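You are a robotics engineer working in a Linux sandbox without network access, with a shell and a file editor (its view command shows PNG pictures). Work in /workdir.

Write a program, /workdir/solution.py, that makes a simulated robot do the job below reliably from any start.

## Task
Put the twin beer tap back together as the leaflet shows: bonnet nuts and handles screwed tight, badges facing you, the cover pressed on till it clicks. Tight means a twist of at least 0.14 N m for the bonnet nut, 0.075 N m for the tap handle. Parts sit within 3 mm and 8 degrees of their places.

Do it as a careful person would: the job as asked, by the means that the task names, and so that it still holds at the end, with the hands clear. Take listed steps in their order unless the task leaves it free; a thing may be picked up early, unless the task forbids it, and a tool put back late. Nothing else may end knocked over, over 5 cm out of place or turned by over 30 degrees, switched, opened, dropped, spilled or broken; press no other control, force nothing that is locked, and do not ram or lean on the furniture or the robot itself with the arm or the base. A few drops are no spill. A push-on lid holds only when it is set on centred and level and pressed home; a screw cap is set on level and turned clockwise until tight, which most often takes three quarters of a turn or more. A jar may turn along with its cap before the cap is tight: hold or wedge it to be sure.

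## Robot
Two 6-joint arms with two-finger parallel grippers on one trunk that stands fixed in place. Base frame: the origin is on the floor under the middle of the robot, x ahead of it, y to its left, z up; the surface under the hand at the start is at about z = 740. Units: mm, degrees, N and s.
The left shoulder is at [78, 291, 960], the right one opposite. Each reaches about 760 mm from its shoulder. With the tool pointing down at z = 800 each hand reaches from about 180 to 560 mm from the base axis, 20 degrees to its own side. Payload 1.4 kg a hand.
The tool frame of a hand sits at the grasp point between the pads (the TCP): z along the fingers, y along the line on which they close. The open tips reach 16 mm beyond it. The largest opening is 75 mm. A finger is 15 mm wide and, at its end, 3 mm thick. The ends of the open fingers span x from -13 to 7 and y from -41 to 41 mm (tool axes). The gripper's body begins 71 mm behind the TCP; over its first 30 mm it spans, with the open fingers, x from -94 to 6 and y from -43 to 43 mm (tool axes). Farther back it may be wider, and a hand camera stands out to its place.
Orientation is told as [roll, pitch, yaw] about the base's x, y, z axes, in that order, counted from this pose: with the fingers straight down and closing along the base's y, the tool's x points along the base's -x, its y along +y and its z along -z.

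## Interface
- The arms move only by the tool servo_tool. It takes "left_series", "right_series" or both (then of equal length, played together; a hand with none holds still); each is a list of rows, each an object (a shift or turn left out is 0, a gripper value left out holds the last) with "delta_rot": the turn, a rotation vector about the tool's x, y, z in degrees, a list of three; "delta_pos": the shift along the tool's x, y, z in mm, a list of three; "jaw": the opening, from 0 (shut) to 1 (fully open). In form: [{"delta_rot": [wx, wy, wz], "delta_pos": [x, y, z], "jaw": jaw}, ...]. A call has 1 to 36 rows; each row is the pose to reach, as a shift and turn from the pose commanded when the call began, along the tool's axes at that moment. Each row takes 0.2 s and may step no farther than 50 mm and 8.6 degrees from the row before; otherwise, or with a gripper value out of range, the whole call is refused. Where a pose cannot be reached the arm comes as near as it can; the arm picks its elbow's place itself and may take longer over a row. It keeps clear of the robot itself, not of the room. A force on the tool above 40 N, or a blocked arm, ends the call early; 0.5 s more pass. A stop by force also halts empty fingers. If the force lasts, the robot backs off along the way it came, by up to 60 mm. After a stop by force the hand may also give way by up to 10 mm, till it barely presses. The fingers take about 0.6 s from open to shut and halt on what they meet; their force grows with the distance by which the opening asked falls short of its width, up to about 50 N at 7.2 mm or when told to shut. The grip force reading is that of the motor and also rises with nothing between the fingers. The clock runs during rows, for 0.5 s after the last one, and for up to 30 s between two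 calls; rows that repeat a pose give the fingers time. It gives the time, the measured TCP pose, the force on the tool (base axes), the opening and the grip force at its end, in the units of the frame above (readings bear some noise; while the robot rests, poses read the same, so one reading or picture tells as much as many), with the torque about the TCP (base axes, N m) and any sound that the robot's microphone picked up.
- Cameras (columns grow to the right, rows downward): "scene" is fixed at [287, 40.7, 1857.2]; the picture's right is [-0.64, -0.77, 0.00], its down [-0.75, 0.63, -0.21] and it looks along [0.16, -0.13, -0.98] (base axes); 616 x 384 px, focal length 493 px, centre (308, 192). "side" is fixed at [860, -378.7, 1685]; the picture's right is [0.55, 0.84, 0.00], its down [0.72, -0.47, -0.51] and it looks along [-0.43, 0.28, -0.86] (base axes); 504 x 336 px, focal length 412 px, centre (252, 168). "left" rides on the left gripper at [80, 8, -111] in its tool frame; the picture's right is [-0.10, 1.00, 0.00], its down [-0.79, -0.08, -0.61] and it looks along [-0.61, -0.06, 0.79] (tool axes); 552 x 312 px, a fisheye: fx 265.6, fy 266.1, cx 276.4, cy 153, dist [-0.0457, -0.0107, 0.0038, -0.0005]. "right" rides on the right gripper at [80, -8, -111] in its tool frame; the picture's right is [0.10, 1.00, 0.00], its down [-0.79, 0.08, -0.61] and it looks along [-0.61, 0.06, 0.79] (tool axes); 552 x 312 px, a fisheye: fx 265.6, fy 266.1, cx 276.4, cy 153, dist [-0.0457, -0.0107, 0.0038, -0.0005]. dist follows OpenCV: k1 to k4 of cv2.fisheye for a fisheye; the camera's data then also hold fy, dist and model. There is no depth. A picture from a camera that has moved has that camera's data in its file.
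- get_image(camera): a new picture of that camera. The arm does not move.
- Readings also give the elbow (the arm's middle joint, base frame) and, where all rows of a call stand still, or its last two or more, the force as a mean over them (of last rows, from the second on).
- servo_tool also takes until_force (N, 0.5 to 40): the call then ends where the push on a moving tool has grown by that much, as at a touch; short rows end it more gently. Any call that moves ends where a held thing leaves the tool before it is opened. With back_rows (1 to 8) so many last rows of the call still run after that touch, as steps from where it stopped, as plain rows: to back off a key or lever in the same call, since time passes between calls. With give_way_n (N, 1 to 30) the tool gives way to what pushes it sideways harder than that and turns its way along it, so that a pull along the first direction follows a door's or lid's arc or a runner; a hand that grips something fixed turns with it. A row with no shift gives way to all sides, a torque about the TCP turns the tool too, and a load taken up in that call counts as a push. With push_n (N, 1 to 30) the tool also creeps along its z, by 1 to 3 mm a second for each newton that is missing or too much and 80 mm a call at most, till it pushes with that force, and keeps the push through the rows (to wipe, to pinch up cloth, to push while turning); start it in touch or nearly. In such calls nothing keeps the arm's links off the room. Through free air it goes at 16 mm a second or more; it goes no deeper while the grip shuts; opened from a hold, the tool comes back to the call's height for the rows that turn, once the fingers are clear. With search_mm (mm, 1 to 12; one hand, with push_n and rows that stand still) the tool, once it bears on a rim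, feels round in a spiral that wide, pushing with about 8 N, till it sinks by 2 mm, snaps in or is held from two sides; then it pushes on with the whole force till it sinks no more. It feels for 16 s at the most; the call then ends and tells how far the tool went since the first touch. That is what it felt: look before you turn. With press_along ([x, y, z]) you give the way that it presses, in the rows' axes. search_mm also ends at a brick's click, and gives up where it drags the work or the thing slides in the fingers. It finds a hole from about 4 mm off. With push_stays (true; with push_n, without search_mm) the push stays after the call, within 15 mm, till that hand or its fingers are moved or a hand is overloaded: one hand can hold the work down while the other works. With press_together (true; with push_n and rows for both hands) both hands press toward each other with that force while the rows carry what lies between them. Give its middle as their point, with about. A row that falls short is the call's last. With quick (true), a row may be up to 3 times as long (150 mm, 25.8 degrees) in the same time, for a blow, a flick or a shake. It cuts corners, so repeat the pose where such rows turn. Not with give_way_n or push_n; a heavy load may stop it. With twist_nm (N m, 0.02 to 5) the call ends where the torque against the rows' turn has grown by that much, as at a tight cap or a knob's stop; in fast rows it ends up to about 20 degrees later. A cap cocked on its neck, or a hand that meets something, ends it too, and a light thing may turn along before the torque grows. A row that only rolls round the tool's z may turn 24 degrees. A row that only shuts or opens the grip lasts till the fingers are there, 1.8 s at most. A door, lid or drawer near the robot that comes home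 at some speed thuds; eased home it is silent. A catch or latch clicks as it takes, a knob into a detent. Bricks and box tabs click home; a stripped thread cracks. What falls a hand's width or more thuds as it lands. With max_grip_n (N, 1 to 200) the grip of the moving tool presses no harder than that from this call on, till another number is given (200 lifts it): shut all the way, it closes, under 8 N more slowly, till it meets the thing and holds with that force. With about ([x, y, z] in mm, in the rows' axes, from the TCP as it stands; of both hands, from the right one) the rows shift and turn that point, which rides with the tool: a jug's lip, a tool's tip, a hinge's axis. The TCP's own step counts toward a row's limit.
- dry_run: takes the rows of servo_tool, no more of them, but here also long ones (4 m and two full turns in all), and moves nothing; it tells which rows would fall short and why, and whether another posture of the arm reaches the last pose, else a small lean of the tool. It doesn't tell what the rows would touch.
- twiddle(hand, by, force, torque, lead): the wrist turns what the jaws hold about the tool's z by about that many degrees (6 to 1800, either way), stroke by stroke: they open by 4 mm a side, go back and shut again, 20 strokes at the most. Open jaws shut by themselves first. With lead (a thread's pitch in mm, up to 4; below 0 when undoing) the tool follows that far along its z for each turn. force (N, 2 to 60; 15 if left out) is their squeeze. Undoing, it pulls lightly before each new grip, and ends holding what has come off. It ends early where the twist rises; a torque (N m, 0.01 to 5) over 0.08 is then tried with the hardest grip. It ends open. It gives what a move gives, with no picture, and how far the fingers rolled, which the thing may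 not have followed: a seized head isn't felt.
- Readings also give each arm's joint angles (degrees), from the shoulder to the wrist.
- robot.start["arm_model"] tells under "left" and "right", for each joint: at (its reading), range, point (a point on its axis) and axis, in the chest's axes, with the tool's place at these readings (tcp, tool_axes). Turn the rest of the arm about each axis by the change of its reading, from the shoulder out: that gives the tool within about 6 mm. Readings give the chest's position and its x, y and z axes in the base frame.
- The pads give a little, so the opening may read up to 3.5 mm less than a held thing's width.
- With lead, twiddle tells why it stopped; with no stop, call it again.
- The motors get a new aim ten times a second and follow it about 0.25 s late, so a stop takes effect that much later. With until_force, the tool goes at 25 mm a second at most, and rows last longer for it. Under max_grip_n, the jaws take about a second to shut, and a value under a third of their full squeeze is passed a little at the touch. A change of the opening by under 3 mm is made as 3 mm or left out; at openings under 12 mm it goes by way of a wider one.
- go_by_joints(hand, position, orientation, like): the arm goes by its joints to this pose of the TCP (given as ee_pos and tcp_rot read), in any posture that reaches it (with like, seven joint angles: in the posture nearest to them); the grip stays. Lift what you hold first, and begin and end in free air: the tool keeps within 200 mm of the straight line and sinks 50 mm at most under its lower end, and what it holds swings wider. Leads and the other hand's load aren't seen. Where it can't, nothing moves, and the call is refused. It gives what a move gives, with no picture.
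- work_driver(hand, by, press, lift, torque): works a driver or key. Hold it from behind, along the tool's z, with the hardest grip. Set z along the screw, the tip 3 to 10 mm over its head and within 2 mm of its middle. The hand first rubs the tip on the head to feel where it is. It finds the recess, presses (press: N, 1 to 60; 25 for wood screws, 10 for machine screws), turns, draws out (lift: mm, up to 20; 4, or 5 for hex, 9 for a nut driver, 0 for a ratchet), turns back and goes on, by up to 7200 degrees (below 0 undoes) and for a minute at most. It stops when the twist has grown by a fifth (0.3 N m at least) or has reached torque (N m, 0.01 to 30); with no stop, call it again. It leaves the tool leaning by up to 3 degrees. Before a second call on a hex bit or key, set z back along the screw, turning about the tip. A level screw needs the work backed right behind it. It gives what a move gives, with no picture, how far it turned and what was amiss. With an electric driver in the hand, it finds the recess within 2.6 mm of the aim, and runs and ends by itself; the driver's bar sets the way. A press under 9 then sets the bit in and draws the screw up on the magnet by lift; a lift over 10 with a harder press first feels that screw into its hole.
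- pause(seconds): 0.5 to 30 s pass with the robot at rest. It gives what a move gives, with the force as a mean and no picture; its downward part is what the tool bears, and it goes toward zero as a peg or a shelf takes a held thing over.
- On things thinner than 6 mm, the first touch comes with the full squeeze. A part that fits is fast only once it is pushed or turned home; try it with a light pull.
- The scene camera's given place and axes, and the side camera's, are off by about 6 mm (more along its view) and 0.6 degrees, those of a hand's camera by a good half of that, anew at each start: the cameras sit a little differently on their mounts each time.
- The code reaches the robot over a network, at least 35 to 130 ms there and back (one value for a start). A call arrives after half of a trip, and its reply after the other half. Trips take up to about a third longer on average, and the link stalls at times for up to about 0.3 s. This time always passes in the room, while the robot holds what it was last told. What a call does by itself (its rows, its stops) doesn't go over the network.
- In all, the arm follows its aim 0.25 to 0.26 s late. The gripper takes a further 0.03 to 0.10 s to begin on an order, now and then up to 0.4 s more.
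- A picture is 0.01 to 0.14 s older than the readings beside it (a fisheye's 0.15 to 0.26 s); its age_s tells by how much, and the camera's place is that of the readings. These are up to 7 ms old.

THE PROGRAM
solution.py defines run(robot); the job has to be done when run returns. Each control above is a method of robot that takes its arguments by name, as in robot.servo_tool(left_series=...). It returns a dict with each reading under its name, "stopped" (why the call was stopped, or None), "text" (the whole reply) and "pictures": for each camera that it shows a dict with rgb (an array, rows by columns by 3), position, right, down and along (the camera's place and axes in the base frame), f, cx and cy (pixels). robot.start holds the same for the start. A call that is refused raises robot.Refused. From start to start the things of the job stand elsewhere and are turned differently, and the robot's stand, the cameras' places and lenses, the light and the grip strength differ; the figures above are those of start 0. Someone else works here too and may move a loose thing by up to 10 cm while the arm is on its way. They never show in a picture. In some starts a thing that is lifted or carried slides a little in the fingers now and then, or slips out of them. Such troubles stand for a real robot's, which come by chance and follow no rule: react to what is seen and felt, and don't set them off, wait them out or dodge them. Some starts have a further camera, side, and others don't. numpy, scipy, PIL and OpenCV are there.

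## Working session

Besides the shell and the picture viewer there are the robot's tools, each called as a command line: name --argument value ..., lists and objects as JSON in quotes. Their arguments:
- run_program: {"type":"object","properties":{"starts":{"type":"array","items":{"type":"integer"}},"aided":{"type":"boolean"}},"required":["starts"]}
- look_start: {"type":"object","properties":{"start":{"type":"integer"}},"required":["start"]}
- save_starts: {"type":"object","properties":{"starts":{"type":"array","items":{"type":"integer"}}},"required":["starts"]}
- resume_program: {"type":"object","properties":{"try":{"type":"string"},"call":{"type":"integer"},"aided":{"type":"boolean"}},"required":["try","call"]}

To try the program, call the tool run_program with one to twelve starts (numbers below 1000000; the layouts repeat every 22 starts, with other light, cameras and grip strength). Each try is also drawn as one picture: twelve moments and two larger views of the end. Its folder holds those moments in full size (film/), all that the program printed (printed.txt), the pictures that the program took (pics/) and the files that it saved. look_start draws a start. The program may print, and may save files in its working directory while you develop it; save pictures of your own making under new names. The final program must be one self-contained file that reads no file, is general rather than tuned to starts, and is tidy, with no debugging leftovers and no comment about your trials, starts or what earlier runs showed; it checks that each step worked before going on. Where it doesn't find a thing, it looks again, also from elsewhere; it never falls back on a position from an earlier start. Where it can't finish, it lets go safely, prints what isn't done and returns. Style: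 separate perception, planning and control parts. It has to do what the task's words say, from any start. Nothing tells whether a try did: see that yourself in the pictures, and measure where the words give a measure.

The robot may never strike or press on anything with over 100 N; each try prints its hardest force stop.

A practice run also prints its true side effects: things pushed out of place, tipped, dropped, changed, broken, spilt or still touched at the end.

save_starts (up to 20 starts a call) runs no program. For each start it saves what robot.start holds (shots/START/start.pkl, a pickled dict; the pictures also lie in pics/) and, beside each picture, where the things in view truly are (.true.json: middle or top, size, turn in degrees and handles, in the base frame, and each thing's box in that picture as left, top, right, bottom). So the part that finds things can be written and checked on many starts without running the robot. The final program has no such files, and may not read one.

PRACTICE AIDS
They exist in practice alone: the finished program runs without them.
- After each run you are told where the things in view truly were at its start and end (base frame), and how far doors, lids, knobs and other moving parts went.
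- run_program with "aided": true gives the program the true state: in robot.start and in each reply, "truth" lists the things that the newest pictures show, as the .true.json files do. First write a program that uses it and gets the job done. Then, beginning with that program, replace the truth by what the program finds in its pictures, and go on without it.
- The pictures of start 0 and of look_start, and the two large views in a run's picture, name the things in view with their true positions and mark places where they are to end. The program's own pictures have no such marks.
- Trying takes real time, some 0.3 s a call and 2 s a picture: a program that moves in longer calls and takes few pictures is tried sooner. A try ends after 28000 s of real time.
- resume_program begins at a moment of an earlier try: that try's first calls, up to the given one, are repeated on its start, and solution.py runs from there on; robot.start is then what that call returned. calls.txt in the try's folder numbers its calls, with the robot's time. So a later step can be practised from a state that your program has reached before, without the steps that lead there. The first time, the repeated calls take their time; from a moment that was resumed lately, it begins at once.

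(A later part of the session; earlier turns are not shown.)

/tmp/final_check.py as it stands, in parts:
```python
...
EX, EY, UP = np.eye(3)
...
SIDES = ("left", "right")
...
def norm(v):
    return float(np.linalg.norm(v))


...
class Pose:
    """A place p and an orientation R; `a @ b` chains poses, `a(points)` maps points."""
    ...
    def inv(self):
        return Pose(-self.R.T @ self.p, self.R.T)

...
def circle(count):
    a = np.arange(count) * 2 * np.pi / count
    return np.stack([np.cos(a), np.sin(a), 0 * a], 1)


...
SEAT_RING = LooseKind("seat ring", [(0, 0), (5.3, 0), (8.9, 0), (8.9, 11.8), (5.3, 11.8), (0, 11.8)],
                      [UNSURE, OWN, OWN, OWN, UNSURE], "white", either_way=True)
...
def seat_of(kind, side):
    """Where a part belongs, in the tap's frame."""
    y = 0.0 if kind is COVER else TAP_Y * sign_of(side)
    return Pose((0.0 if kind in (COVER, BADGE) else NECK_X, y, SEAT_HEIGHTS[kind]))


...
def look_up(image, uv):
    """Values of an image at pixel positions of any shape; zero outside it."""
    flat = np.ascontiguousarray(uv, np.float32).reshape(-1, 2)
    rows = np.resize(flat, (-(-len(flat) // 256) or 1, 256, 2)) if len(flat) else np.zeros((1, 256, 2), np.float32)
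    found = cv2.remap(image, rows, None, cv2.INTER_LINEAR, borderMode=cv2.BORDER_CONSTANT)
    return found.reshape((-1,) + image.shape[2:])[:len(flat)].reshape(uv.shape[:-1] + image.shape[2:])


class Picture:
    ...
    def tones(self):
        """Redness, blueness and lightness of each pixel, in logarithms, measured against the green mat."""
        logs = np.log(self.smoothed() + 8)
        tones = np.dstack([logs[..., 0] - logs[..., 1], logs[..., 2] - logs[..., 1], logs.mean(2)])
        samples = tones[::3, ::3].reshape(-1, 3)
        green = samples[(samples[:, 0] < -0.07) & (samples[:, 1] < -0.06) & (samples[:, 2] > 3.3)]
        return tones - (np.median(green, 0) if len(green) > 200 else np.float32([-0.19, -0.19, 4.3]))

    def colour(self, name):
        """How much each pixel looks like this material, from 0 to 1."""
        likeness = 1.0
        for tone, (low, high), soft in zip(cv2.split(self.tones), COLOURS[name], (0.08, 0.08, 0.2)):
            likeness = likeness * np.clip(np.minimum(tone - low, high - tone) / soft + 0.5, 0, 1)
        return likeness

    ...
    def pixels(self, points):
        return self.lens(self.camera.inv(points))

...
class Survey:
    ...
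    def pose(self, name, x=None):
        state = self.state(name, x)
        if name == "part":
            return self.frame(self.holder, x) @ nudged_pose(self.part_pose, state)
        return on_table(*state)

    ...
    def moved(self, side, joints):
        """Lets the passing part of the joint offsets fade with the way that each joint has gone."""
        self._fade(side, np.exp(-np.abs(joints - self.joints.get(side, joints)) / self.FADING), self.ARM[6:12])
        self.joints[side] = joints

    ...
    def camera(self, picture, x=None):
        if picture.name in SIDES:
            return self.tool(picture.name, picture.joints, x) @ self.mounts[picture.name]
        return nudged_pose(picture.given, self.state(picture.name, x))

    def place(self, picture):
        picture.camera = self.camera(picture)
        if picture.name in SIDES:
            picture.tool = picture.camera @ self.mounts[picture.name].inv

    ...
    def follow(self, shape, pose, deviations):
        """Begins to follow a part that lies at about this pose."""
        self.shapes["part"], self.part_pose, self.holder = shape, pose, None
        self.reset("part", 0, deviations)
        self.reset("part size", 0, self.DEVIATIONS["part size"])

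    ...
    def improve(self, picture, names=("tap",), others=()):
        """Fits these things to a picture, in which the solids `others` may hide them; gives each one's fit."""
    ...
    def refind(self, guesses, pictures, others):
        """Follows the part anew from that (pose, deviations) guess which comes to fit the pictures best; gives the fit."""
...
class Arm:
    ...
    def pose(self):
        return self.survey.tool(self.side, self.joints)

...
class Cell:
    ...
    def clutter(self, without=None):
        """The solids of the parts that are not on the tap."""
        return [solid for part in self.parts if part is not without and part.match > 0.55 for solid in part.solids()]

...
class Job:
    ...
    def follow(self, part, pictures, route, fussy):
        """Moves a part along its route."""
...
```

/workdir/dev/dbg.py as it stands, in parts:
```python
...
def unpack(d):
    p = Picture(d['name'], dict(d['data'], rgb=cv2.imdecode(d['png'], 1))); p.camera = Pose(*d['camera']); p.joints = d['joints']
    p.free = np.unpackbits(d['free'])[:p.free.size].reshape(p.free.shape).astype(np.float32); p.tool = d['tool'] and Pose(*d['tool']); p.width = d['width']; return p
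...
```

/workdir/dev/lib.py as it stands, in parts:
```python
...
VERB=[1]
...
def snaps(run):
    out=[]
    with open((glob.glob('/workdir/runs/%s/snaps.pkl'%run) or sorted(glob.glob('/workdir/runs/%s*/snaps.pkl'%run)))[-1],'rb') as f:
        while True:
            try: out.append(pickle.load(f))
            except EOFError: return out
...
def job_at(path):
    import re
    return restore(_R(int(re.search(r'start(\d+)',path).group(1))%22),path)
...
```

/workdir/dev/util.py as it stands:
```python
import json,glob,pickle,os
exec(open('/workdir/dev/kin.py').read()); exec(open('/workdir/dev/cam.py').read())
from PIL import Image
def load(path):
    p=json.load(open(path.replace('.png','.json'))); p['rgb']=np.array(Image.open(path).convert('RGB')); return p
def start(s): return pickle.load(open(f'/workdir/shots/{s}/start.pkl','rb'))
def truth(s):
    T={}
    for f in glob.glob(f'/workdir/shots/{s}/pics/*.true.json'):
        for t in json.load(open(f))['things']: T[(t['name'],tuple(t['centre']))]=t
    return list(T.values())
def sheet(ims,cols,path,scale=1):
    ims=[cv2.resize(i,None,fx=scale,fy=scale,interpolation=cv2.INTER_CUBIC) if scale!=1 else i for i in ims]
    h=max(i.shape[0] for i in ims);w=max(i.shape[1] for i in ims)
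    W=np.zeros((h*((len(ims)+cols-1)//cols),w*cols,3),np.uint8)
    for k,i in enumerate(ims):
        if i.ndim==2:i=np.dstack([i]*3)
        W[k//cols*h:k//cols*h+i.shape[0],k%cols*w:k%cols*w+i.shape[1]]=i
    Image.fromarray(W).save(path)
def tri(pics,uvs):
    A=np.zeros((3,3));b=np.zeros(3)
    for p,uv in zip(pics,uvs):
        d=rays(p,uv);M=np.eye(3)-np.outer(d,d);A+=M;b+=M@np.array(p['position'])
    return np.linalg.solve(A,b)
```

```bash
cd /workdir; cat src/b_models.py; cat src/q_cell.py | sed -n 1,228p
```

```text
# ----------------------------------------------------------------------------
# Models: the tap, the boards, the parts and the hands (mm)
# ----------------------------------------------------------------------------

TABLE, PLATE_TOP, BOARD_TOP = 740.0, 6.0, 10.0
NECK_X, TAP_Y, NECK_TOP, BOSS_TOP, SOCKET_TOP = -75.0, 70.0, 98.0, 102.8, 102.2


def on_table(x, y, yaw):
    return Pose((x, y, TABLE), rz(yaw))


def tap_shape():
    """The bare tap. Its frame lies on the table under the brass boss; the spouts point along -x."""
    pieces = [Box((-56, -110, 0), (40, 110, PLATE_TOP - 0.4), 6, top_only=True),
              Turned([(0, -105), (19.9, -105), (23.8, -101), (23.8, 101), (19.9, 105), (0, 105)],
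                     Pose((0, 0, 61.8), rx(90)), 5, smooth=(1, 4)),
              Turned([(21.7, 77), (21.7, 95.7), (17.2, 95.7)]),
              Turned([(17.2, 95.7), (17.2, BOSS_TOP), (0, BOSS_TOP)], step=2)]
    for s in (1, -1):
        y = s * TAP_Y
        barrel, neck = Pose((0, y, 61.8), ry(90)), Pose((NECK_X, y, 0))
        pieces += [Box((-20, s * 28.5, PLATE_TOP - 0.4), (20, s * 43.7, 47)),
                   Box((-8.9, y - 11.6, 62), (8.9, y + 11.6, SOCKET_TOP), 2.5),
                   Box((-3.4, y - 6.6, SOCKET_TOP - 1), (3.4, y + 6.6, SOCKET_TOP), 2, solid=False, top_only=True),
                   Turned([(0, -39.2), (15, -39.2), (17.6, -36.6), (17.6, -10), (0, -10)], barrel, 4, smooth=(1,)),
                   Turned([(0, -101), (10.2, -101), (13.4, -97.8), (13.4, -10), (0, -10)], barrel, 3),
                   rod(6.5, -133, -100, barrel, step=None), rod(6, 14.6, 50, Pose((-127.2, y, 0)), step=4),
                   Turned([(12.3, 62), (12.3, 88.5), (0, 88.5)], neck, smooth=(1,)),
                   Turned([(12.3, 88.5), (12.8, 88.5), (12.8, NECK_TOP), (9.4, NECK_TOP), (9.4, 95)], neck, 2)]
        pieces += [rod(4.7, PLATE_TOP - 0.4, PLATE_TOP + 2.5, Pose((x, s * 98, 0)), step=None) for x in (-44, 28)]
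    return Shape(*pieces)


def board_shape(s):
    """A parts board; s is 1 for the one on the left. The blocks stand on the far side, +x."""
    return Shape(Box((-75, -115, 0), (75, 115, BOARD_TOP), 7), Box((27, -14, BOARD_TOP), (53, 14, 38)),
                 Box((33.5, -75 * s - 15, BOARD_TOP), (46.5, -75 * s + 15, 26)),
                 rod(3, BOARD_TOP, 20, Pose((40, 75 * s, 0)), step=None))


TAP = tap_shape()
BOARDS = {"left": board_shape(1), "right": board_shape(-1)}
LEAFLET_FACE = Fixed(Shape(Box((0, -212, -2), (305, 212, 0), 5, top_only=True)), Pose(R=ry(-60)))
LEAFLET = np.array([(x, y, z) for x, z in ((-4, 0), (150, 270), (190, 270), (190, 0)) for y in (-218, 218)])

OWN, OTHER, UNSURE, MIRROR = 1, -1, 0, 2


class Kind:
    """A kind of part. Its frame lies at its foot, with z along its axis."""

    either_way = False

    def __init__(self, name, shape, radius, height):
        self.name, self.shape, self.radius, self.height = name, shape, radius, height
        self.points = np.concatenate(shape.hulls) - UP * height / 2


class LooseKind(Kind):
    """A turned part that may lie anywhere. `looks` tells how each stretch of its profile shows `colour`."""

    def __init__(self, name, profile, looks, colour, smooth=(), either_way=False):
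        body = Turned(profile, step=1.5, smooth=smooth)
        super().__init__(name, Shape(body), *body.profile.max(0))
        self.body, self.colour, self.either_way = body, colour, either_way
        self.spread = max(7.0, self.height / 5)
        step, patches = math.sqrt(self.radius * (self.radius + self.height) / 22), []
        for start, run, (outward, upward), look in zip(body.profile, body.runs, body.normals, looks):
            rows = max(1, round(norm(run) / step))
            for r, z in start + run * ((np.arange(rows) + 0.5) / rows)[:, None]:
                ring = circle(max(6, round(2 * np.pi * r / step)))
                area = 2 * np.pi * r * norm(run) / rows / len(ring)
                patches += [np.r_[way * r + UP * (z - self.height / 2), way * outward + UP * upward, area, look] for way in ring]
        patches = np.array(patches, np.float32)
        self.points, self.normals, self.areas, self.looks = patches[:, :3], patches[:, 3:6], patches[:, 6], patches[:, 7]
        self.lopsided = (self.points[self.looks > 0, 2].min() + self.points[self.looks > 0, 2].max()) / 2

    def radius_at(self, z):
        outer = self.body.profile[self.body.profile[:, 0] > 0.6 * self.radius]
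        return float(np.interp(z, outer[:, 1], outer[:, 0]))


COVER = LooseKind("cover", [(0, 0), (21.8, 0), (21.8, 10.8), (18.8, 14), (0, 14)], [OWN] * 4, "grey")
SEAT_RING = LooseKind("seat ring", [(0, 0), (5.3, 0), (8.9, 0), (8.9, 11.8), (5.3, 11.8), (0, 11.8)],
                      [UNSURE, OWN, OWN, OWN, UNSURE], "white", either_way=True)
FRICTION_RING = LooseKind("friction ring", [(0, 0), (4.3, 0), (10.3, 0), (10.3, 8.5), (4.3, 8.5), (0, 8.5)],
                          [UNSURE, OWN, OWN, OWN, UNSURE], "red", either_way=True)
NUT = LooseKind("bonnet nut", [(0, 0), (13.7, 0), (17, 0), (17, 32.8), (15, 35), (5, 35), (0, 35)],
                [OWN, MIRROR, MIRROR, MIRROR, MIRROR, UNSURE], "grey")
HANDLE = LooseKind("handle", [(0, 0), (4.3, 0), (8.15, 0), (8.15, 16.5), (7.6, 16.5), (11.25, 81), (7, 85), (0, 86)],
                   [UNSURE, UNSURE, OTHER, UNSURE, OWN, OWN, OWN], "black", smooth=(4, 5, 6))
LOOSE_KINDS = (COVER, SEAT_RING, FRICTION_RING, NUT, HANDLE)
LEVER = Kind("ball lever", Shape(Box((-5, -2.2, 0), (5, 2.2, 25), 1.5),
                                 Turned([(0, 24), (6, 24), (7, 28), (9, 28), (9, 32), (3.5, 32), (3.5, 60), (3.9, 60),
                                         (3.9, 71), (3, 72), (0, 72)], step=1.5, smooth=(1, 2, 6, 7, 8))), 9, 72)
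BADGE = Kind("badge", Shape(Box((-2.5, -6, 0), (2.5, 6, 18), 1.0),
                            rod(25, -4, 4, Pose((0, 0, 42), ry(90)), step=2.0)), 25, 67)


def racked(kind, side):
    """Where a lever or a badge stands on its board."""
    return Pose((40, 0, 12)) if kind is LEVER else Pose((40, -75 * sign_of(side), BOARD_TOP))


SEAT_HEIGHTS = {COVER: 96.0, SEAT_RING: 93.2, LEVER: 79.2, FRICTION_RING: 113.8, NUT: 92.0, HANDLE: 139.0, BADGE: 86.5}
STEM_TOP = SEAT_HEIGHTS[LEVER] + LEVER.height
ENTRY_HEIGHTS = {COVER: BOSS_TOP, SEAT_RING: NECK_TOP, LEVER: SEAT_HEIGHTS[SEAT_RING] + SEAT_RING.height,
                 FRICTION_RING: STEM_TOP, NUT: STEM_TOP, HANDLE: STEM_TOP, BADGE: SOCKET_TOP}
TOO_HIGH = {COVER: 4.0, SEAT_RING: 3.0, LEVER: 3.0, FRICTION_RING: 5.0, NUT: 8.0, HANDLE: 9.0, BADGE: 3.0}
RACK_DEPTHS, RACK_LEANS = {LEVER: 26.0, BADGE: 16.0}, {LEVER: (0,), BADGE: (0, 6, -6)}
ENTRY_TILTS = {COVER: -5.0, SEAT_RING: 8.0, LEVER: 8.0}
THREAD_LENGTH, THREAD_PITCH, LEVER_PLAY = 4.2, 1.4, 14.0


def seat_of(kind, side):
    """Where a part belongs, in the tap's frame."""
    y = 0.0 if kind is COVER else TAP_Y * sign_of(side)
    return Pose((0.0 if kind in (COVER, BADGE) else NECK_X, y, SEAT_HEIGHTS[kind]))


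@lru_cache
def stand(margin):
    """The solids of the robot's own trunk and shoulders, grown by a margin."""
    shoulders = [rod(72 + margin, -100, 55 + margin, Pose(shoulder(side)), step=None).solids[0] for side in SIDES]
    return Box((-400, -440 - margin, 0), (160 + margin, 440 + margin, 865 + margin), None).solids + shoulders


FINGER_TIP, PADS = 16.3, np.array([0.0, 0.0, 9.0])
FINGER_BACK = np.array([[5.9, 3.3, 16.3], [6.0, 3.9, 10.4], [6.2, 5.3, 2.4], [6.3, 6.5, -5.6], [6.5, 8.1, -13.6],
                        [6.7, 12.1, -23.6], [6.9, 16.0, -33.6], [7.1, 19.9, -43.6]])
FINGER_SLOPE = np.array([[-6.2, -0.4, 10.4], [-15.5, 0.0, 2.4], [-24.8, 0.5, -8.6], [-37.4, 1.3, -23.6],
                         [-50.2, 2.0, -38.6]])
FINGER_LEVELS = np.array([[16.3, -4.0, 6.0, 3.3], [2.4, -15.5, 6.2, 5.3], [-13.6, -29.0, 6.5, 8.1],
                          [-42.0, -56.0, 7.0, 19.6], [-54.0, -92.0, 7.0, 26.0], [-71.0, -94.0, 7.0, 26.0]])


def finger_outline(width):
    """Edge points and tangents of both fingers that show in the hand's own camera."""
    lines = []
    for chain in (FINGER_BACK, FINGER_SLOPE, np.array([[5.9, 0.0, FINGER_TIP], [5.9, 3.0, FINGER_TIP]])):
        for s in (1, -1):
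            corners = (chain + [0, width / 2, 0]) * [1, s, 1]
            lines += [line_points(a, b, min(2.0, norm(b - a) / 3)) for a, b in zip(corners, corners[1:])]
    return [np.concatenate(part) for part in zip(*lines)]


def finger_hulls(width):
    """The corners of the convex pieces of both fingers, in the tool frame."""
    return [np.array([(x, s * (width / 2 + y), z) for z, slope, back, thick in levels
                      for x, y in ((slope, 0), (back, 0), (back, thick), (slope, 0.6 * thick))])
            for s in (1, -1) for levels in zip(FINGER_LEVELS, FINGER_LEVELS[1:])]


def hand_solids(width):
    """The fingers and the palm in the tool frame."""
    return Box((-94, -50, -101), (8, 50, -69)).solids + [hull_planes(hull) for hull in finger_hulls(width)]


# ----------------------------------------------------------------------------
# Control: both arms in their surroundings, and looking round
# ----------------------------------------------------------------------------

class Cell:
    """The two arms and what is known of the things round them."""

    def __init__(self, robot):
        self.robot, self.survey = robot, Survey()
        self.arms = {side: Arm(robot, side, self.survey) for side in SIDES}
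        self.fixed_cameras = [name for name in robot.start.get("pictures", ["scene"]) if name not in SIDES]
        self.racked = {(kind, side): Part(kind, Pose(), 0.0, guided=True) for side in SIDES for kind in (LEVER, BADGE)}
        self.parts = list(self.racked.values())
        self.usable, self.pictures, self.awkward, self.setbacks = [], [], [], []

    def clutter(self, without=None):
        """The solids of the parts that are not on the tap."""
        return [solid for part in self.parts if part is not without and part.match > 0.55 for solid in part.solids()]

    def other(self, arm):
        return self.arms[opposite(arm.side)]

    def room(self, arm):
        return Room(self.survey.solids() + self.clutter(), self.other(arm).body())

    def room_to_plan(self, without=None):
        return Room(self.survey.solids() + self.clutter(without), setbacks=self.setbacks)

    def mishaps_at(self, part):
        return sum(norm(part.middle - place) < 20 for place in self.awkward)

    def park(self, arm, turn=0):
        goal = PARKED[arm.side] + [turn, 0, 0, 0, 0, 0]
        if joint_way(arm.joints, goal) > 40:
            arm.travel(goal, self.room(arm))

    def picture(self, camera):
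        """A new picture in which the robot's own parts are marked as hiding what lies behind them."""
        if camera in SIDES:
            picture = self.arms[camera].picture()
        else:
            picture = Picture(camera, self.robot.get_image(camera=camera)["pictures"][camera])
            self.survey.place(picture)
        picture.cover_solids(Solids(stand(0)))
        for side in SIDES:
            if side != camera:
                picture.cover_balls(self.arms[side].body())
        return picture

    def view(self, target, wish, arms=None, blockers=(), earlier=()):
        """A list with one picture of a point, or with none. The nearer hand takes it, unless the other sees much better."""
        blockers, options = Solids(stand(2) + list(blockers)), []
        for rank, arm in enumerate(sorted(arms or self.usable, key=lambda arm: norm(target - shoulder(arm.side)))):
            room = Room(self.survey.solids() + self.clutter(), parked_balls(opposite(arm.side)))
            options += [(cost + 2 * rank, joints, arm)
                        for cost, joints in viewpoints(self.survey, arm.side, room, target, wish, blockers, earlier)]
        for _, joints, arm in sorted(options, key=first):
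            with suppress(Trouble):
                self.park(self.other(arm))
                arm.travel(joints, self.room(arm))
                return [self.picture(arm.side)]
        return []

    def find_tap(self):
        """Looks for the tap with the arms parked and, if it does not show, with the arms swung to either side."""
        for turn in (0, 40, -40):
            for arm in self.arms.values():
                self.park(arm, turn)
            fixed = [self.picture(camera) for camera in self.fixed_cameras]
            self.pictures += fixed + [self.picture(side) for side in SIDES]
            if any(self.survey.find_tap(pictures, fixed) for pictures in (fixed[:1], self.pictures)):
                return
        raise Trouble("the tap is not in sight")

    def stock_boards(self):
        """Puts the levers and badges where their boards are now."""
        for (kind, side), part in self.racked.items():
            if side + " board" in self.survey.known:
                part.pose, part.match = self.survey.pose(side + " board") @ racked(kind, side), 1.0

    def calibrate(self, arm):
        """Learns how this arm's readings err, by looking at its fingers and at the tap from several places."""
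        survey, tap = self.survey, self.survey.pose("tap")
        shots = []
        for opening in (24, 75):
            arm.grip(opening)
            shots.append((arm.picture(), arm.width))
        survey.mounts[arm.side] = find_mount(shots, survey.mounts[arm.side])
        dbg("mount", arm.side, survey.mounts[arm.side].p)  # DBG
        body, board = tap((-40, 0, 60)), tap((-90, 270 * sign_of(arm.side), 0))
        pictures = []
        for target, *wish in ((board, 0, 10, 330), (body, 0, 20, 330), (body, 30, 30, 300), (body, -30, 35, 280),
                              (body, 0, 45, 260), (body, 0, 10, 260), (board, 0, 35, 250)):
            pictures += self.view(target, wish, [arm])
        if len(pictures) >= 3 and survey.align(pictures[:4], 0.5):
            self.usable.append(arm)
            for picture in pictures:
                survey.improve(picture)
            self.pictures += pictures
        self.park(arm)

    def look_round(self):
        """Finds the tap, calibrates the arms that can reach it, and then finds the boards exactly."""
        survey = self.survey
        self.find_tap()
        survey.find_others(self.pictures)
        self.stock_boards()
        for arm in self.arms.values():
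            if norm((survey.pose("tap")((NECK_X, 0, 0)) - shoulder(arm.side))[:2]) < 740:
                self.calibrate(arm)
        if not self.usable:
            raise Trouble("neither hand's camera could be matched with the tap")
        blind = [side for side in SIDES if self.arms[side] not in self.usable]
        self.pictures = [picture for picture in self.pictures if picture.name not in blind]
        for picture in self.pictures:
            survey.place(picture)
        survey.find_others([picture for k, picture in enumerate(self.pictures) if k % 2 or picture.name not in SIDES])
        for picture in self.pictures:
            survey.improve(picture, survey.known)
        for picture in self.pictures:
            survey.place(picture)
        self.stock_boards()
        self.take_stock(self.pictures, LOOSE_KINDS)
        self.pictures = []

    def sights(self, pictures):
        hulls = [hull for part in self.parts if part.guided and part.match > 0 for hull in part.hulls()]
        return [Sight(picture, self.survey, hulls) for picture in pictures]

    def take_stock(self, pictures, kinds):
        """Adds the likely places of parts of these kinds to the list. One that overlaps another kind's is trusted less."""
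        for found in find_parts(self.sights(pictures), self.survey, kinds):
            overlapping = [part for part in self.parts if overlap(part, found)]
            known = [part for part in overlapping if part.kind is found.kind]
            found.match -= 0.12 * any(part.match > found.match - 0.1 for part in overlapping if part not in known)
            if all(0 < part.match < found.match for part in known):
                self.parts = [part for part in self.parts if part not in known] + [found]
        dbg("stock", [(p.kind.name[:4], *p.middle.astype(int).tolist(), round(float(p.match), 2)) for p in self.parts if p.match > .55])  # DBG

    def close_views(self, part):
        """Pictures of a part from two sides."""
        others = [other for other in self.parts if other.match > 0.7 and not overlap(other, part)]
        blockers, pictures = self.survey.solids() + [solid for other in others for solid in other.solids()], []
        for turn in (-20, 25):
            pictures += self.view(part.middle, (turn, 20, 220), blockers=blockers, earlier=pictures)
        for picture in pictures:
            picture.fits = self.survey.improve(picture, self.survey.known, self.clutter())
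        return pictures

    def inspect(self, guess, least=0.62):
        """Looks closely at a guess; gives the part as it truly lies, or None, and the pictures."""
        pictures = self.close_views(guess)
        guess.match = 0.0
        if not pictures:
            return None, pictures
        sights = self.sights(pictures)
        part = measure_part(guess.kind, guess.middle, sights, self.survey)
        dbg("inspect", part.kind.name, part.middle, part.tilt, part.match)  # DBG
        if part.match < least:
            return None, pictures
        if part.kind is SEAT_RING:  # The steel end of a handle looks much like one.
            rival = guess_poses(HANDLE, sights, self.survey, part.middle, 30)[0]
            if rival.match > 0.6 and not any(other.kind is HANDLE and overlap(other, rival) for other in self.parts):
                self.parts.append(rival)
        for k, other in enumerate(self.parts):
            near = norm(other.middle - part.middle) < 70 + other.kind.height / 2
            if near and other.kind in LOOSE_KINDS and other.match > 0.45:
                self.parts[k] = other = measure_part(other.kind, other.middle, sights, self.survey)
                if overlap(other, part) and other.kind is not part.kind and other.merit > part.merit + 0.03:
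                    return None, pictures
        self.parts = [other for other in self.parts if other is not guess and not overlap(other, part)] + [part]
        return part, pictures

    def look_at(self, places):
        """New pictures from the fixed cameras, and from the hands' cameras turned on these places."""
        pictures = []
        for place in places:
            pair = []
            for turn in (-25, 25):
                pair += self.view(place, (turn, 10, 300), blockers=self.survey.solids(), earlier=pair)
            pictures += pair
        for arm in self.arms.values():
            self.park(arm)
        pictures += [self.picture(camera) for camera in self.fixed_cameras]
        for picture in pictures:
            self.survey.improve(picture, self.survey.known, self.clutter())
        return pictures

    def find_racked(self, kind, side):
        """The lever or the badge on the board of this side, with close pictures of it."""
        survey, part, board = self.survey, self.racked[kind, side], side + " board"
        if part not in self.parts:
            raise Hopeless("the %s has fallen" % kind.name)
        for aside in (0, 250, 400):
            if aside:
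                survey.find_board(side, self.look_at([survey.pose("tap")((-90, aside * sign_of(side), 0))]))
                self.stock_boards()
            pictures = self.close_views(part) if board in survey.known else []
            if any(picture.fits.get(board, 0) >= 0.4 for picture in pictures):
                self.stock_boards()
                return part, pictures
        raise Hopeless("the %s board could not be found" % side)

    def find(self, kind, side, wanted, lost_at=None):
        """A part for the seat on this side, of which `wanted` are still loose, with close pictures of it."""
        if kind not in LOOSE_KINDS:
            return self.find_racked(kind, side)
        tap = self.survey.pose("tap")
        rounds = [[] if lost_at is None else [lost_at * [1, 1, 0] + TABLE * UP],
                  [tap((-170, y, 0)) for y in (250, 0, -250)], [tap((60, y, 0)) for y in (300, 70, -70, -300)],
                  [tap((x, y, 0)) for x in (-280, -40) for y in (450, 150, -150, -450)]]
        for least in (0.62, 0.55):
            self.parts = [part for part in self.parts if part.match > 0 or part.guided]
            for places in rounds:
                if places:
                    self.take_stock(self.look_at(places), [kind])
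                for _ in range(5):
                    guesses = sorted((part for part in self.parts if part.kind is kind and part.match > 0.4),
                                     key=lambda part: -part.match)
                    guesses = [guess for guess in guesses[:wanted] if guess.match > guesses[0].match - 0.25]
                    if guesses:
                        part, pictures = self.inspect(min(guesses, key=lambda guess: (
                            self.mishaps_at(guess), -tap.inv(guess.middle)[1] * sign_of(side))), least)
                        if part:
                            return part, pictures
        raise Hopeless("no %s could be found" % kind.name)
```

```bash
cd /workdir; grep -n "def colour_share" -A16 src/*.py | cut -d- -f2-; grep -n "def colour" -A32 src/c_fit.py | cut -d- -f2-; grep -n "class Sight" -A60 src/e_parts.py | cut -d- -f2-; cat dev/lib.py; grep -n "def snap" -A25 dev/dbg.py
```

```text
src/e_parts.py:120:def colour_share(part, pictures):
121-    """How much of the outside of a part has its colour, as far as the pictures have a free view of that place."""
122-    kind, coloured, seen = part.kind, 0.0, 1e-6
123-    for picture in pictures:
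124-        uv = picture.pixels(part.surface)
125-        facing = np.maximum(kind.normals @ part.pose.R.T @ unit(picture.camera.p - part.middle), 0)
126-        weights = facing * kind.areas * (kind.looks == OWN) * look_up(picture.free, uv)
127-        coloured, seen = coloured + weights @ look_up(picture.colour(kind.colour), uv), seen + weights.sum()
128-    return coloured / seen
129-
130-
131-def rest_poses(kind, survey, tries, leaning):
132-    """The middles and axes of a part set down as in each (x, y, tilt, bearing). Only a leaning one can rest on its rim."""
133-    tilt, bearing = np.radians(tries[:, 2:4]).T
134-    axes = np.stack([np.sin(tilt) * np.cos(bearing), np.sin(tilt) * np.sin(bearing), np.cos(tilt)], 1)
135-    outline = np.concatenate([circle(8) * kind.radius_at(z) + UP * (z - kind.height / 2)
136-                              for z in np.linspace(0, kind.height, 2 + int(kind.height // 25))])
61:    def colour(self, name):
        """How much each pixel looks like this material, from 0 to 1."""
        likeness = 1.0
        for tone, (low, high), soft in zip(cv2.split(self.tones), COLOURS[name], (0.08, 0.08, 0.2)):
            likeness = likeness * np.clip(np.minimum(tone - low, high - tone) / soft + 0.5, 0, 1)
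        return likeness

    def _bend(self, t):
        k, t2 = self.dist, t * t
        return 1 + t2 * (k[0] + t2 * (k[1] + t2 * (k[2] + t2 * k[3])))

    def lens(self, points):
        """Pixels of points given in the camera's frame."""
        if self.dist:
            off = np.hypot(points[..., 0], points[..., 1]) + 1e-9
            t = np.minimum(np.arctan2(off, points[..., 2]), 1.6)
            scale = t * self._bend(t) / off
        else:
            scale = 1 / np.maximum(points[..., 2], 1.0)
        return self.middle + self.focal * points[..., :2] * scale[..., None]

    def pixels(self, points):
        return self.lens(self.camera.inv(points))

    def rays(self, uv):
        flat = (np.asarray(uv, float) - self.middle) / self.focal
        depth = np.ones(flat.shape[:-1])
        if self.dist:
            t = off = np.minimum(np.linalg.norm(flat, axis=-1), 1.3) + 1e-9
            for _ in range(8):
                t = off / self._bend(t)
            depth = off / np.tan(t)
        return unit(np.concatenate([flat, depth[..., None]], -1)) @ self.camera.R.T
46:class Sight:
    """A picture as evidence for parts: +1 where it has their colour, -1 where not, 0 where it cannot tell."""

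    def __init__(self, picture, survey, hulls):
        self.picture, self.maps = picture, {}
        self.plain, self.off_necks, self.off_plate = picture.free.copy(), picture.free.copy(), np.ones_like(picture.free)
        plate, *tap = map(survey.pose("tap"), survey.shapes["tap"].hulls)
        for hull in tap + list(hulls) + [survey.leaflet]:
            picture.cover(hull, 1, self.plain)
        picture.cover(plate, 1, self.off_plate)
        self.plate_scale = picture.scale_at(plate.mean(0))
        for side in SIDES:
            picture.cover((survey.pose("tap") @ seat_of(FRICTION_RING, side))(FRICTION_RING.shape.hulls[0]), 3, self.off_necks)

    def lighter_than_plate(self):
        """How clearly, from 0 to 1, each pixel is lighter than the tap's steel plate round it."""
        lightness, on_plate = self.picture.tones[..., 2], self.plain * (1 - self.off_plate) * self.picture.colour("white")
        size = (int(np.clip(45 * self.plate_scale, 9, 91)),) * 2
        level = cv2.blur(lightness * on_plate, size) / (cv2.blur(on_plate, size) + 1e-3)
        return np.clip((lightness - level) / 0.1, 0, 1)

    def evidence(self, colour):
        """The evidence, and beside it its weight."""
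        if colour not in self.maps:
            likeness = self.picture.colour(colour)
            if colour == "white":
                likeness = likeness * np.maximum(self.off_plate, self.lighter_than_plate())
            weight = self.plain * self.off_plate if colour == "grey" else self.plain
            if colour == "red":
                weight = np.maximum(weight, (likeness > 0.5) * self.off_necks)
            self.maps = {colour: np.dstack([(2 * likeness - 1) * weight, weight]).astype(np.float32)}
        return self.maps[colour]

    def worth(self, point, colour):
        """How much the picture can tell of a part at this point."""
        weight = look_up(self.evidence(colour), self.picture.pixels(point + 12 * circle(8)))[:, 1].mean()
        return weight * self.picture.clarity(point)


def frames_along(axes):
    across = unit(np.cross(np.where(np.abs(axes[:, 2:]) < 0.99, UP, EY), axes))
    return np.stack([across, np.cross(axes, across), axes], -1)


def part_at(kind, middle, axis, match=0.0):
    return Part(kind, Pose(middle - axis * kind.height / 2, frames_along(axis[None])[0]), match)


def match_poses(kind, sights, middles, axes):
    """How much more, from -1 to 1, the pictures show a part's colour within each pose's outline than round it."""
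    frames = frames_along(axes).transpose(0, 2, 1).astype(np.float32)
    points, normals = middles[:, None].astype(np.float32) + kind.points @ frames, kind.normals @ frames
    sums = np.zeros((2, len(middles), 2))
    for sight in sights:
        picture, evidence = sight.picture, sight.evidence(kind.colour)
        view = unit(picture.camera.p - middles)
        facing = np.einsum("nmi,ni->nm", normals, view.astype(np.float32))
        skyward = 2 * facing * normals[..., 2] > view[:, 2:] + 0.1
        shares = np.maximum(facing, 0) * kind.areas * np.where(kind.looks == MIRROR, np.where(skyward, 1, -0.5), kind.looks)
        shares /= np.maximum(shares, 0).sum(1, keepdims=True) + 1e-6
        seen = look_up(evidence, picture.pixels(points))
import os
os.environ['OMP_NUM_THREADS']='1';os.environ['OPENBLAS_NUM_THREADS']='1'
import json,glob,pickle,time,sys
from PIL import Image
VERB=[1]
def dbg(*a):
    if VERB[0]:print(*a)
for _f in sorted(glob.glob('/workdir/src/[a-y]_*.py')): exec(compile(open(_f).read(),_f,'exec'))
np.set_printoptions(suppress=True,linewidth=200,precision=2)
_u=open('/workdir/dev/util.py').read();exec(_u[_u.index('def load'):_u.index('def tri')])
def zoom(pic,uv=None,box=None,k=3,col=(255,0,255),gamma=1):
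    im=pic.rgb if gamma==1 else (255*(pic.rgb/255)**gamma).astype(np.uint8)
    x0,y0,x1,y1=[int(v) for v in box] if box is not None else (0,0,im.shape[1],im.shape[0])
    M=np.array([[k,0,-x0*k+(k-1)/2],[0,k,-y0*k+(k-1)/2]],float)
    im=cv2.warpAffine(im,M,(int((x1-x0)*k),int((y1-y0)*k)),flags=cv2.INTER_CUBIC)
    if uv is not None:
        for U,c in (uv if isinstance(uv,list) else [(uv,col)]):
            for a in U@M[:,:2].T+M[:,2]:
                if abs(a).max()<1e4: cv2.circle(im,tuple(np.round(a).astype(int)),1 if k>=3 else 0,c,-1)
    return im
def label(im,t): cv2.putText(im,str(t),(3,13),0,.45,(255,255,0),1,cv2.LINE_AA);return im

def reading(o,s):
    r=o[s+'_tcp_rot'];return Pose(o[s+'_ee_pos'],rz(r[2])@ry(r[1])@rx(r[0])@TOOL_DOWN)
def runpics(folder,s):
    d=start(s);gm={k:reading(d,k).inv@Picture(k,d['pictures'][k]).given for k in SIDES};out=[]
    for f in sorted(glob.glob(folder+'/pics/*.png')):
        n=f[:-4].split('_')[-1];p=Picture(n,load(f));p.no=int(os.path.basename(f).split('_')[0])
        if n in SIDES: p.joints=inverse(p.given@gm[n].inv,n)
        out.append(p)
    return out,gm
def blank(p,w=75):
    for h in finger_hulls(w): p.cover(p.tool(h),3)
    p.cover(p.tool(grid(np.linspace(-94, 8, 5), np.linspace(-60, 60, 9), -62)), 3)
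exec(open('/workdir/dev/dbg.py').read().replace('def dbg(','def dbg_('))
def data(pat): return pickle.load(open(sorted(glob.glob('/workdir/runs/%s/d.pkl'%pat))[-1],'rb'))
SETS={13:'020',14:'020',15:'021',0:'021',1:'021',6:'021',18:'021',4:'021'}
def dataset(s):
    D=data('%s_start%d'%(SETS[s],s));S=unpack_survey(D['survey'])
    B=[t for t in D['truth'] if t['name']=='parts board'];a=[];b=[]
    for t in B:
        n=min(('left board','right board'),key=lambda n:norm(S.pose(n).p[:2]-t['centre'][:2]));a.append(S.pose(n).p);b.append(np.r_[t['centre'][:2],TABLE])
    a,b=np.array(a),np.array(b);dy=heading(a[1]-a[0])-heading(b[1]-b[0]) if len(a)>1 else 0
    G=Pose(a.mean(0),rz(dy))@Pose(-b.mean(0))
    for t in D['truth']+[t for t,_,_ in D['parts']]:t['c']=G(t['centre'])
    return D,S
NAMES={'manifold cover':COVER,'seat ring':SEAT_RING,'friction ring':FRICTION_RING,'bonnet nut':NUT,'tap handle':HANDLE}
def racks(S):return [h for s in SIDES for k in(LEVER,BADGE) for h in Part(k,S.pose(s+' board')@racked(k,s)).hulls()]
def leaf(S,s):
    import ast
    l=[l for l in open(glob.glob('/workdir/runs/%s_start%d/log.txt'%(SETS[s],s))[0]) if l.startswith('leaflet')][-1]
    S.leaflet=on_table(*ast.literal_eval(l[8:l.index(']')+1]))(LEAFLET)
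def snaps(run):
    out=[]
    with open((glob.glob('/workdir/runs/%s/snaps.pkl'%run) or sorted(glob.glob('/workdir/runs/%s*/snaps.pkl'%run)))[-1],'rb') as f:
        while True:
            try: out.append(pickle.load(f))
            except EOFError: return out
class _R:
    def __init__(s,n): s.start=start(n); s.Refused=Exception
    def get_image(s,camera): return s.start
def job_at(path):
    import re
    return restore(_R(int(re.search(r'start(\d+)',path).group(1))%22),path)
def replay(J,run,numbers):
    """the run's own pictures, placed by the job's survey"""
    C=J.cell;S=C.survey;d=C.robot.start;gm={k:reading(d,k).inv@Picture(k,d['pictures'][k]).given for k in SIDES};out=[]
    for f in sorted(glob.glob('/workdir/runs/%s/pics/*.png'%run),key=lambda x:int(os.path.basename(x).split('_')[0])):
        no=int(os.path.basename(f).split('_')[0]);n=f[:-4].split('_')[-1]
        if no in numbers:
            p=Picture(n,load(f));p.no=no
            if n in SIDES: p.joints=inverse(p.given@gm[n].inv,n);p.width=20;S.moved(n,p.joints)
            S.place(p)
            if n in SIDES: blank(p,20)
            p.cover_solids(Solids(stand(0)));S.improve(p,S.known,C.clutter());out.append(p)
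    return out
def wrap(a): return (a+180)%360-180
26:def snap(picture, S, fits, kind):
27-    seen = picture.camera.inv @ S.pose('part'); pickle.dump(dict(no=SNAP[0] + 1, kind=kind.name, held=S.holder, seen=(seen.p, seen.R), pic=pack(picture), size=S.state('part size')[0]), open('snaps.pkl', 'ab'))
28-    k = 3; uv = picture.pixels(S.pose('part')((0, 0, 10))); x0, y0 = int(uv[0]) - 55, int(uv[1]) - 60
29-    M = np.array([[k, 0, -x0 * k + 1], [0, k, -y0 * k + 1]], float)
30-    im = cv2.warpAffine((255 * (picture.rgb / 255) ** .75).astype(np.uint8), M, (330, 360), flags=cv2.INTER_CUBIC)
31-    for n, c in [('tap', (0, 255, 255)), ('part', (255, 0, 255))] + [(n, (255, 255, 0)) for n in S.known if 'lever' in n]:
32-        pts = S.pose(n)(S.shapes[n].edges(S.pose(n), picture.camera.p)[0])
33-        for a in picture.pixels(pts) @ M[:, :2].T + M[:, 2]:
34-            if abs(a).max() < 1e4: cv2.circle(im, tuple(np.round(a).astype(int)), 1 if n == 'part' else 0, c, -1)
35-    im = np.ascontiguousarray(im[::-1, ::-1]); SNAP[0] += 1
36-    cv2.putText(im, '%d %s' % (SNAP[0], {n[:1]: round(v, 2) for n, v in fits.items()}), (3, 13), 0, .4, (255, 255, 0), 1, cv2.LINE_AA)
37-    cv2.imwrite('s_%03d.png' % SNAP[0], im[..., ::-1]); LAST[0] = fits
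38-class Counted:
39-    def __init__(s, robot, n=0): s._r, s.n, s.start, s.Refused, s.truth = robot, n, robot.start, robot.Refused, []
40-    def __getattr__(s, name):
41-        def call(**k):
42-            s.n += 1; r = getattr(s._r, name)(**k)
43-            if r.get('truth'): s.truth = r['truth']
44-            return r
45-        return call
46-def all_kinds(): return {k.name: k for k in LOOSE_KINDS + (LEVER, BADGE)}
47-def checkpoint(J, name):
48-    C = J.cell; S = C.survey
49-    d = dict(n=C.robot.n, survey=pack_survey(S), parts=[(p.kind.name, p.pose.p, p.pose.R, p.match) for p in C.parts], usable=[a.side for a in C.usable], fixed=C.fixed_cameras,
50-             steps=[(k.name, s) for k, s in J.steps], arms={s: (a.aim.p, a.aim.R, a.lag) for s, a in C.arms.items()})
51-    pickle.dump(d, open('cp_%s.pkl' % name, 'wb')); dbg('CHECKPOINT', name, 'call', d['n'], 'real %.0f cpu %.0f rss %d' % (time.time() - T0, time.process_time(), __import__('resource').getrusage(0).ru_maxrss / 1024))
```

```bash
cd /workdir; cat > dev/t33.py <<'E'
# seat ring presence: empty neck (pictures of the cover check) against filled (pictures after release)
from lib import *
VERB[0]=0
out={0:[],1:[]}
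for run in sys.argv[1:]:
    try: J=job_at('/workdir/runs/'+run+'/cp_12.pkl')
    except Exception as e: print(run,e);continue
    C=J.cell;S=C.survey
    A=snaps(run)
    sets=[(0,n) for n in [n for n in A if n['kind']=='cover' and not n['held']][-2:]]
    last=max(k for k,n in enumerate(A) if n['kind']=='seat ring')
    sets+=[(1,n) for n in A[last-1:last+1] if not n['held']]
    S.follow(SEAT_RING.shape,Pose(),[1]*6)
    for present,n in sets:
        p=unpack(n['pic']);S.moved(p.name,p.joints); S.place(p); S.improve(p,S.known,C.clutter());S.place(p)
        for side in SIDES:
            seat=S.pose('tap')@seat_of(SEAT_RING,side)
            if look_up(p.free,p.pixels(seat(10*circle(8)+8*UP))).min()<1: continue
            b=S.x.copy(),S.covariance.copy()
            f=S.refind([(seat,[0.6,0.6,2,3,3,3])],[p],C.clutter()); off=seat.inv(S.pose('part').p)
            S.x,S.covariance=b
            g=S.refind([(seat,[0.3,0.3,0.3,1,1,1])],[p],C.clutter())
            S.x,S.covariance=b
            top=seat(7.3*circle(16)+11.8*UP); lt=look_up(p.tones[...,2],p.pixels(top)); wh=look_up(p.colour('white'),p.pixels(top))
            out[present].append((f,g,off[2],wh.mean(),np.median(lt),lt.std(),np.percentile(lt,15),norm(p.camera.p-seat.p)))
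for k in out:
    r=np.array(out[k]);print('present',k,len(r),' fit, firmfit, dz, white, light, std, p15, dist')
    for q in (0,5,25,50,75,95,100): print(q,np.percentile(r,q,axis=0))
pickle.dump(out,open('/tmp/t33.pkl','wb'))
E
cd dev; time ./py t33.py $(cd ../runs; ls -d 090_* 091_* 088_* 081_* 080_* | grep -v -e 111 -e 126)
```

```text
080_start77 [Errno 2] No such file or directory: '/workdir/runs//workdir/runs/080_start77/cp_12.pkl'
080_start78 [Errno 2] No such file or directory: '/workdir/runs//workdir/runs/080_start78/cp_12.pkl'
080_start79 [Errno 2] No such file or directory: '/workdir/runs//workdir/runs/080_start79/cp_12.pkl'
080_start80 [Errno 2] No such file or directory: '/workdir/runs//workdir/runs/080_start80/cp_12.pkl'
080_start81 [Errno 2] No such file or directory: '/workdir/runs//workdir/runs/080_start81/cp_12.pkl'
080_start82 [Errno 2] No such file or directory: '/workdir/runs//workdir/runs/080_start82/cp_12.pkl'
080_start83 [Errno 2] No such file or directory: '/workdir/runs//workdir/runs/080_start83/cp_12.pkl'
080_start85 [Errno 2] No such file or directory: '/workdir/runs//workdir/runs/080_start85/cp_12.pkl'
081_start106 [Errno 2] No such file or directory: '/workdir/runs//workdir/runs/081_start106/cp_12.pkl'
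081_start77 [Errno 2] No such file or directory: '/workdir/runs//workdir/runs/081_start77/cp_12.pkl'
081_start86 [Errno 2] No such file or directory: '/workdir/runs//workdir/runs/081_start86/cp_12.pkl'
081_start87 [Errno 2] No such file or directory: '/workdir/runs//workdir/runs/081_start87/cp_12.pkl'
081_start88 [Errno 2] No such file or directory: '/workdir/runs//workdir/runs/081_start88/cp_12.pkl'
081_start89 [Errno 2] No such file or directory: '/workdir/runs//workdir/runs/081_start89/cp_12.pkl'
081_start92 [Errno 2] No such file or directory: '/workdir/runs//workdir/runs/081_start92/cp_12.pkl'
081_start98 [Errno 2] No such file or directory: '/workdir/runs//workdir/runs/081_start98/cp_12.pkl'
088_start104 [Errno 2] No such file or directory: '/workdir/runs//workdir/runs/088_start104/cp_12.pkl'
088_start109 [Errno 2] No such file or directory: '/workdir/runs//workdir/runs/088_start109/cp_12.pkl'
088_start110 [Errno 2] No such file or directory: '/workdir/runs//workdir/runs/088_start110/cp_12.pkl'
088_start112 [Errno 2] No such file or directory: '/workdir/runs//workdir/runs/088_start112/cp_12.pkl'
088_start113 [Errno 2] No such file or directory: '/workdir/runs//workdir/runs/088_start113/cp_12.pkl'
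088_start114 [Errno 2] No such file or directory: '/workdir/runs//workdir/runs/088_start114/cp_12.pkl'
088_start115 [Errno 2] No such file or directory: '/workdir/runs//workdir/runs/088_start115/cp_12.pkl'
090_start104 [Errno 2] No such file or directory: '/workdir/runs//workdir/runs/090_start104/cp_12.pkl'
090_start114 [Errno 2] No such file or directory: '/workdir/runs//workdir/runs/090_start114/cp_12.pkl'
090_start116 [Errno 2] No such file or directory: '/workdir/runs//workdir/runs/090_start116/cp_12.pkl'
090_start117 [Errno 2] No such file or directory: '/workdir/runs//workdir/runs/090_start117/cp_12.pkl'
090_start118 [Errno 2] No such file or directory: '/workdir/runs//workdir/runs/090_start118/cp_12.pkl'
090_start119 [Errno 2] No such file or directory: '/workdir/runs//workdir/runs/090_start119/cp_12.pkl'
090_start120 [Errno 2] No such file or directory: '/workdir/runs//workdir/runs/090_start120/cp_12.pkl'
091_start114 [Errno 2] No such file or directory: '/workdir/runs//workdir/runs/091_start114/cp_12.pkl'
091_start121 [Errno 2] No such file or directory: '/workdir/runs//workdir/runs/091_start121/cp_12.pkl'
091_start122 [Errno 2] No such file or directory: '/workdir/runs//workdir/runs/091_start122/cp_12.pkl'
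091_start123 [Errno 2] No such file or directory: '/workdir/runs//workdir/runs/091_start123/cp_12.pkl'
091_start124 [Errno 2] No such file or directory: '/workdir/runs//workdir/runs/091_start124/cp_12.pkl'
091_start125 [Errno 2] No such file or directory: '/workdir/runs//workdir/runs/091_start125/cp_12.pkl'
091_start127 [Errno 2] No such file or directory: '/workdir/runs//workdir/runs/091_start127/cp_12.pkl'
present 0 0  fit, firmfit, dz, white, light, std, p15, distTraceback (most recent call last):
  File "/workdir/dev/t33.py", line 28, in <module>
    for q in (0,5,25,50,75,95,100): print(q,np.percentile(r,q,axis=0))
                                            ~~~~~~~~~~~~~^^^^^^^^^^^^
    return _quantile_unchecked(
        a, q, axis, out, overwrite_input, method, keepdims, weights)
    return _ureduce(a,
                    func=_quantile_ureduce_func,
    ...<5 lines>...
                    overwrite_input=overwrite_input,
                    method=method)
    r = func(a, **kwargs)
    result = _quantile(arr,
                       quantiles=q,
    ...<2 lines>...
                       out=out,
                       weights=wgt)
    slices_having_nans = np.isnan(arr[-1, ...])
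                                  ~~~^^^^^^^^^
IndexError: index -1 is out of bounds for axis 0 with size 0

real	0m0.516s
user	0m0.392s
sys	0m0.096s
```

```bash
cd /workdir/dev; sed -i "s#job_at('/workdir/runs/'+run+#job_at(run+#; s#print(run,e);continue#continue#" t33.py; time ./py t33.py $(cd ../runs; ls -d 090_* 091_* 088_* 081_* 080_* | grep -v -e 111 -e 126) 2>&1 | tail -20
```

```text
present 0 70  fit, firmfit, dz, white, light, std, p15, dist
0 [  0.52   0.26  -3.75   0.25  -0.25   0.11  -1.29 160.27]
5 [  0.57   0.42  -3.01   0.59   0.02   0.19  -1.09 166.91]
25 [  0.63   0.54  -1.98   0.79   0.23   0.26  -0.35 174.22]
50 [  0.64   0.56  -1.11   0.84   0.32   0.39  -0.1  185.04]
75 [  0.66   0.6   -0.49   0.88   0.4    0.65  -0.01 192.44]
95 [  0.68   0.65  -0.04   0.97   0.47   0.75   0.08 205.99]
100 [  0.69   0.66   3.14   0.99   0.5    0.79   0.27 212.19]
present 1 64  fit, firmfit, dz, white, light, std, p15, dist
0 [  0.59   0.5   -0.88   0.91   0.39   0.02   0.25 138.39]
5 [  0.7    0.66  -0.67   1.     0.52   0.05   0.33 146.9 ]
25 [  0.78   0.78  -0.3    1.     0.73   0.06   0.65 165.74]
50 [  0.81   0.81  -0.07   1.     0.79   0.07   0.7  175.46]
75 [  0.83   0.83   0.31   1.     0.87   0.1    0.79 248.08]
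95 [  0.85   0.85   0.51   1.     0.92   0.13   0.88 259.44]
100 [  0.85   0.85   2.31   1.     1.03   0.18   0.93 317.55]
real	0m44.225s
user	0m42.870s
sys	0m1.138s
```

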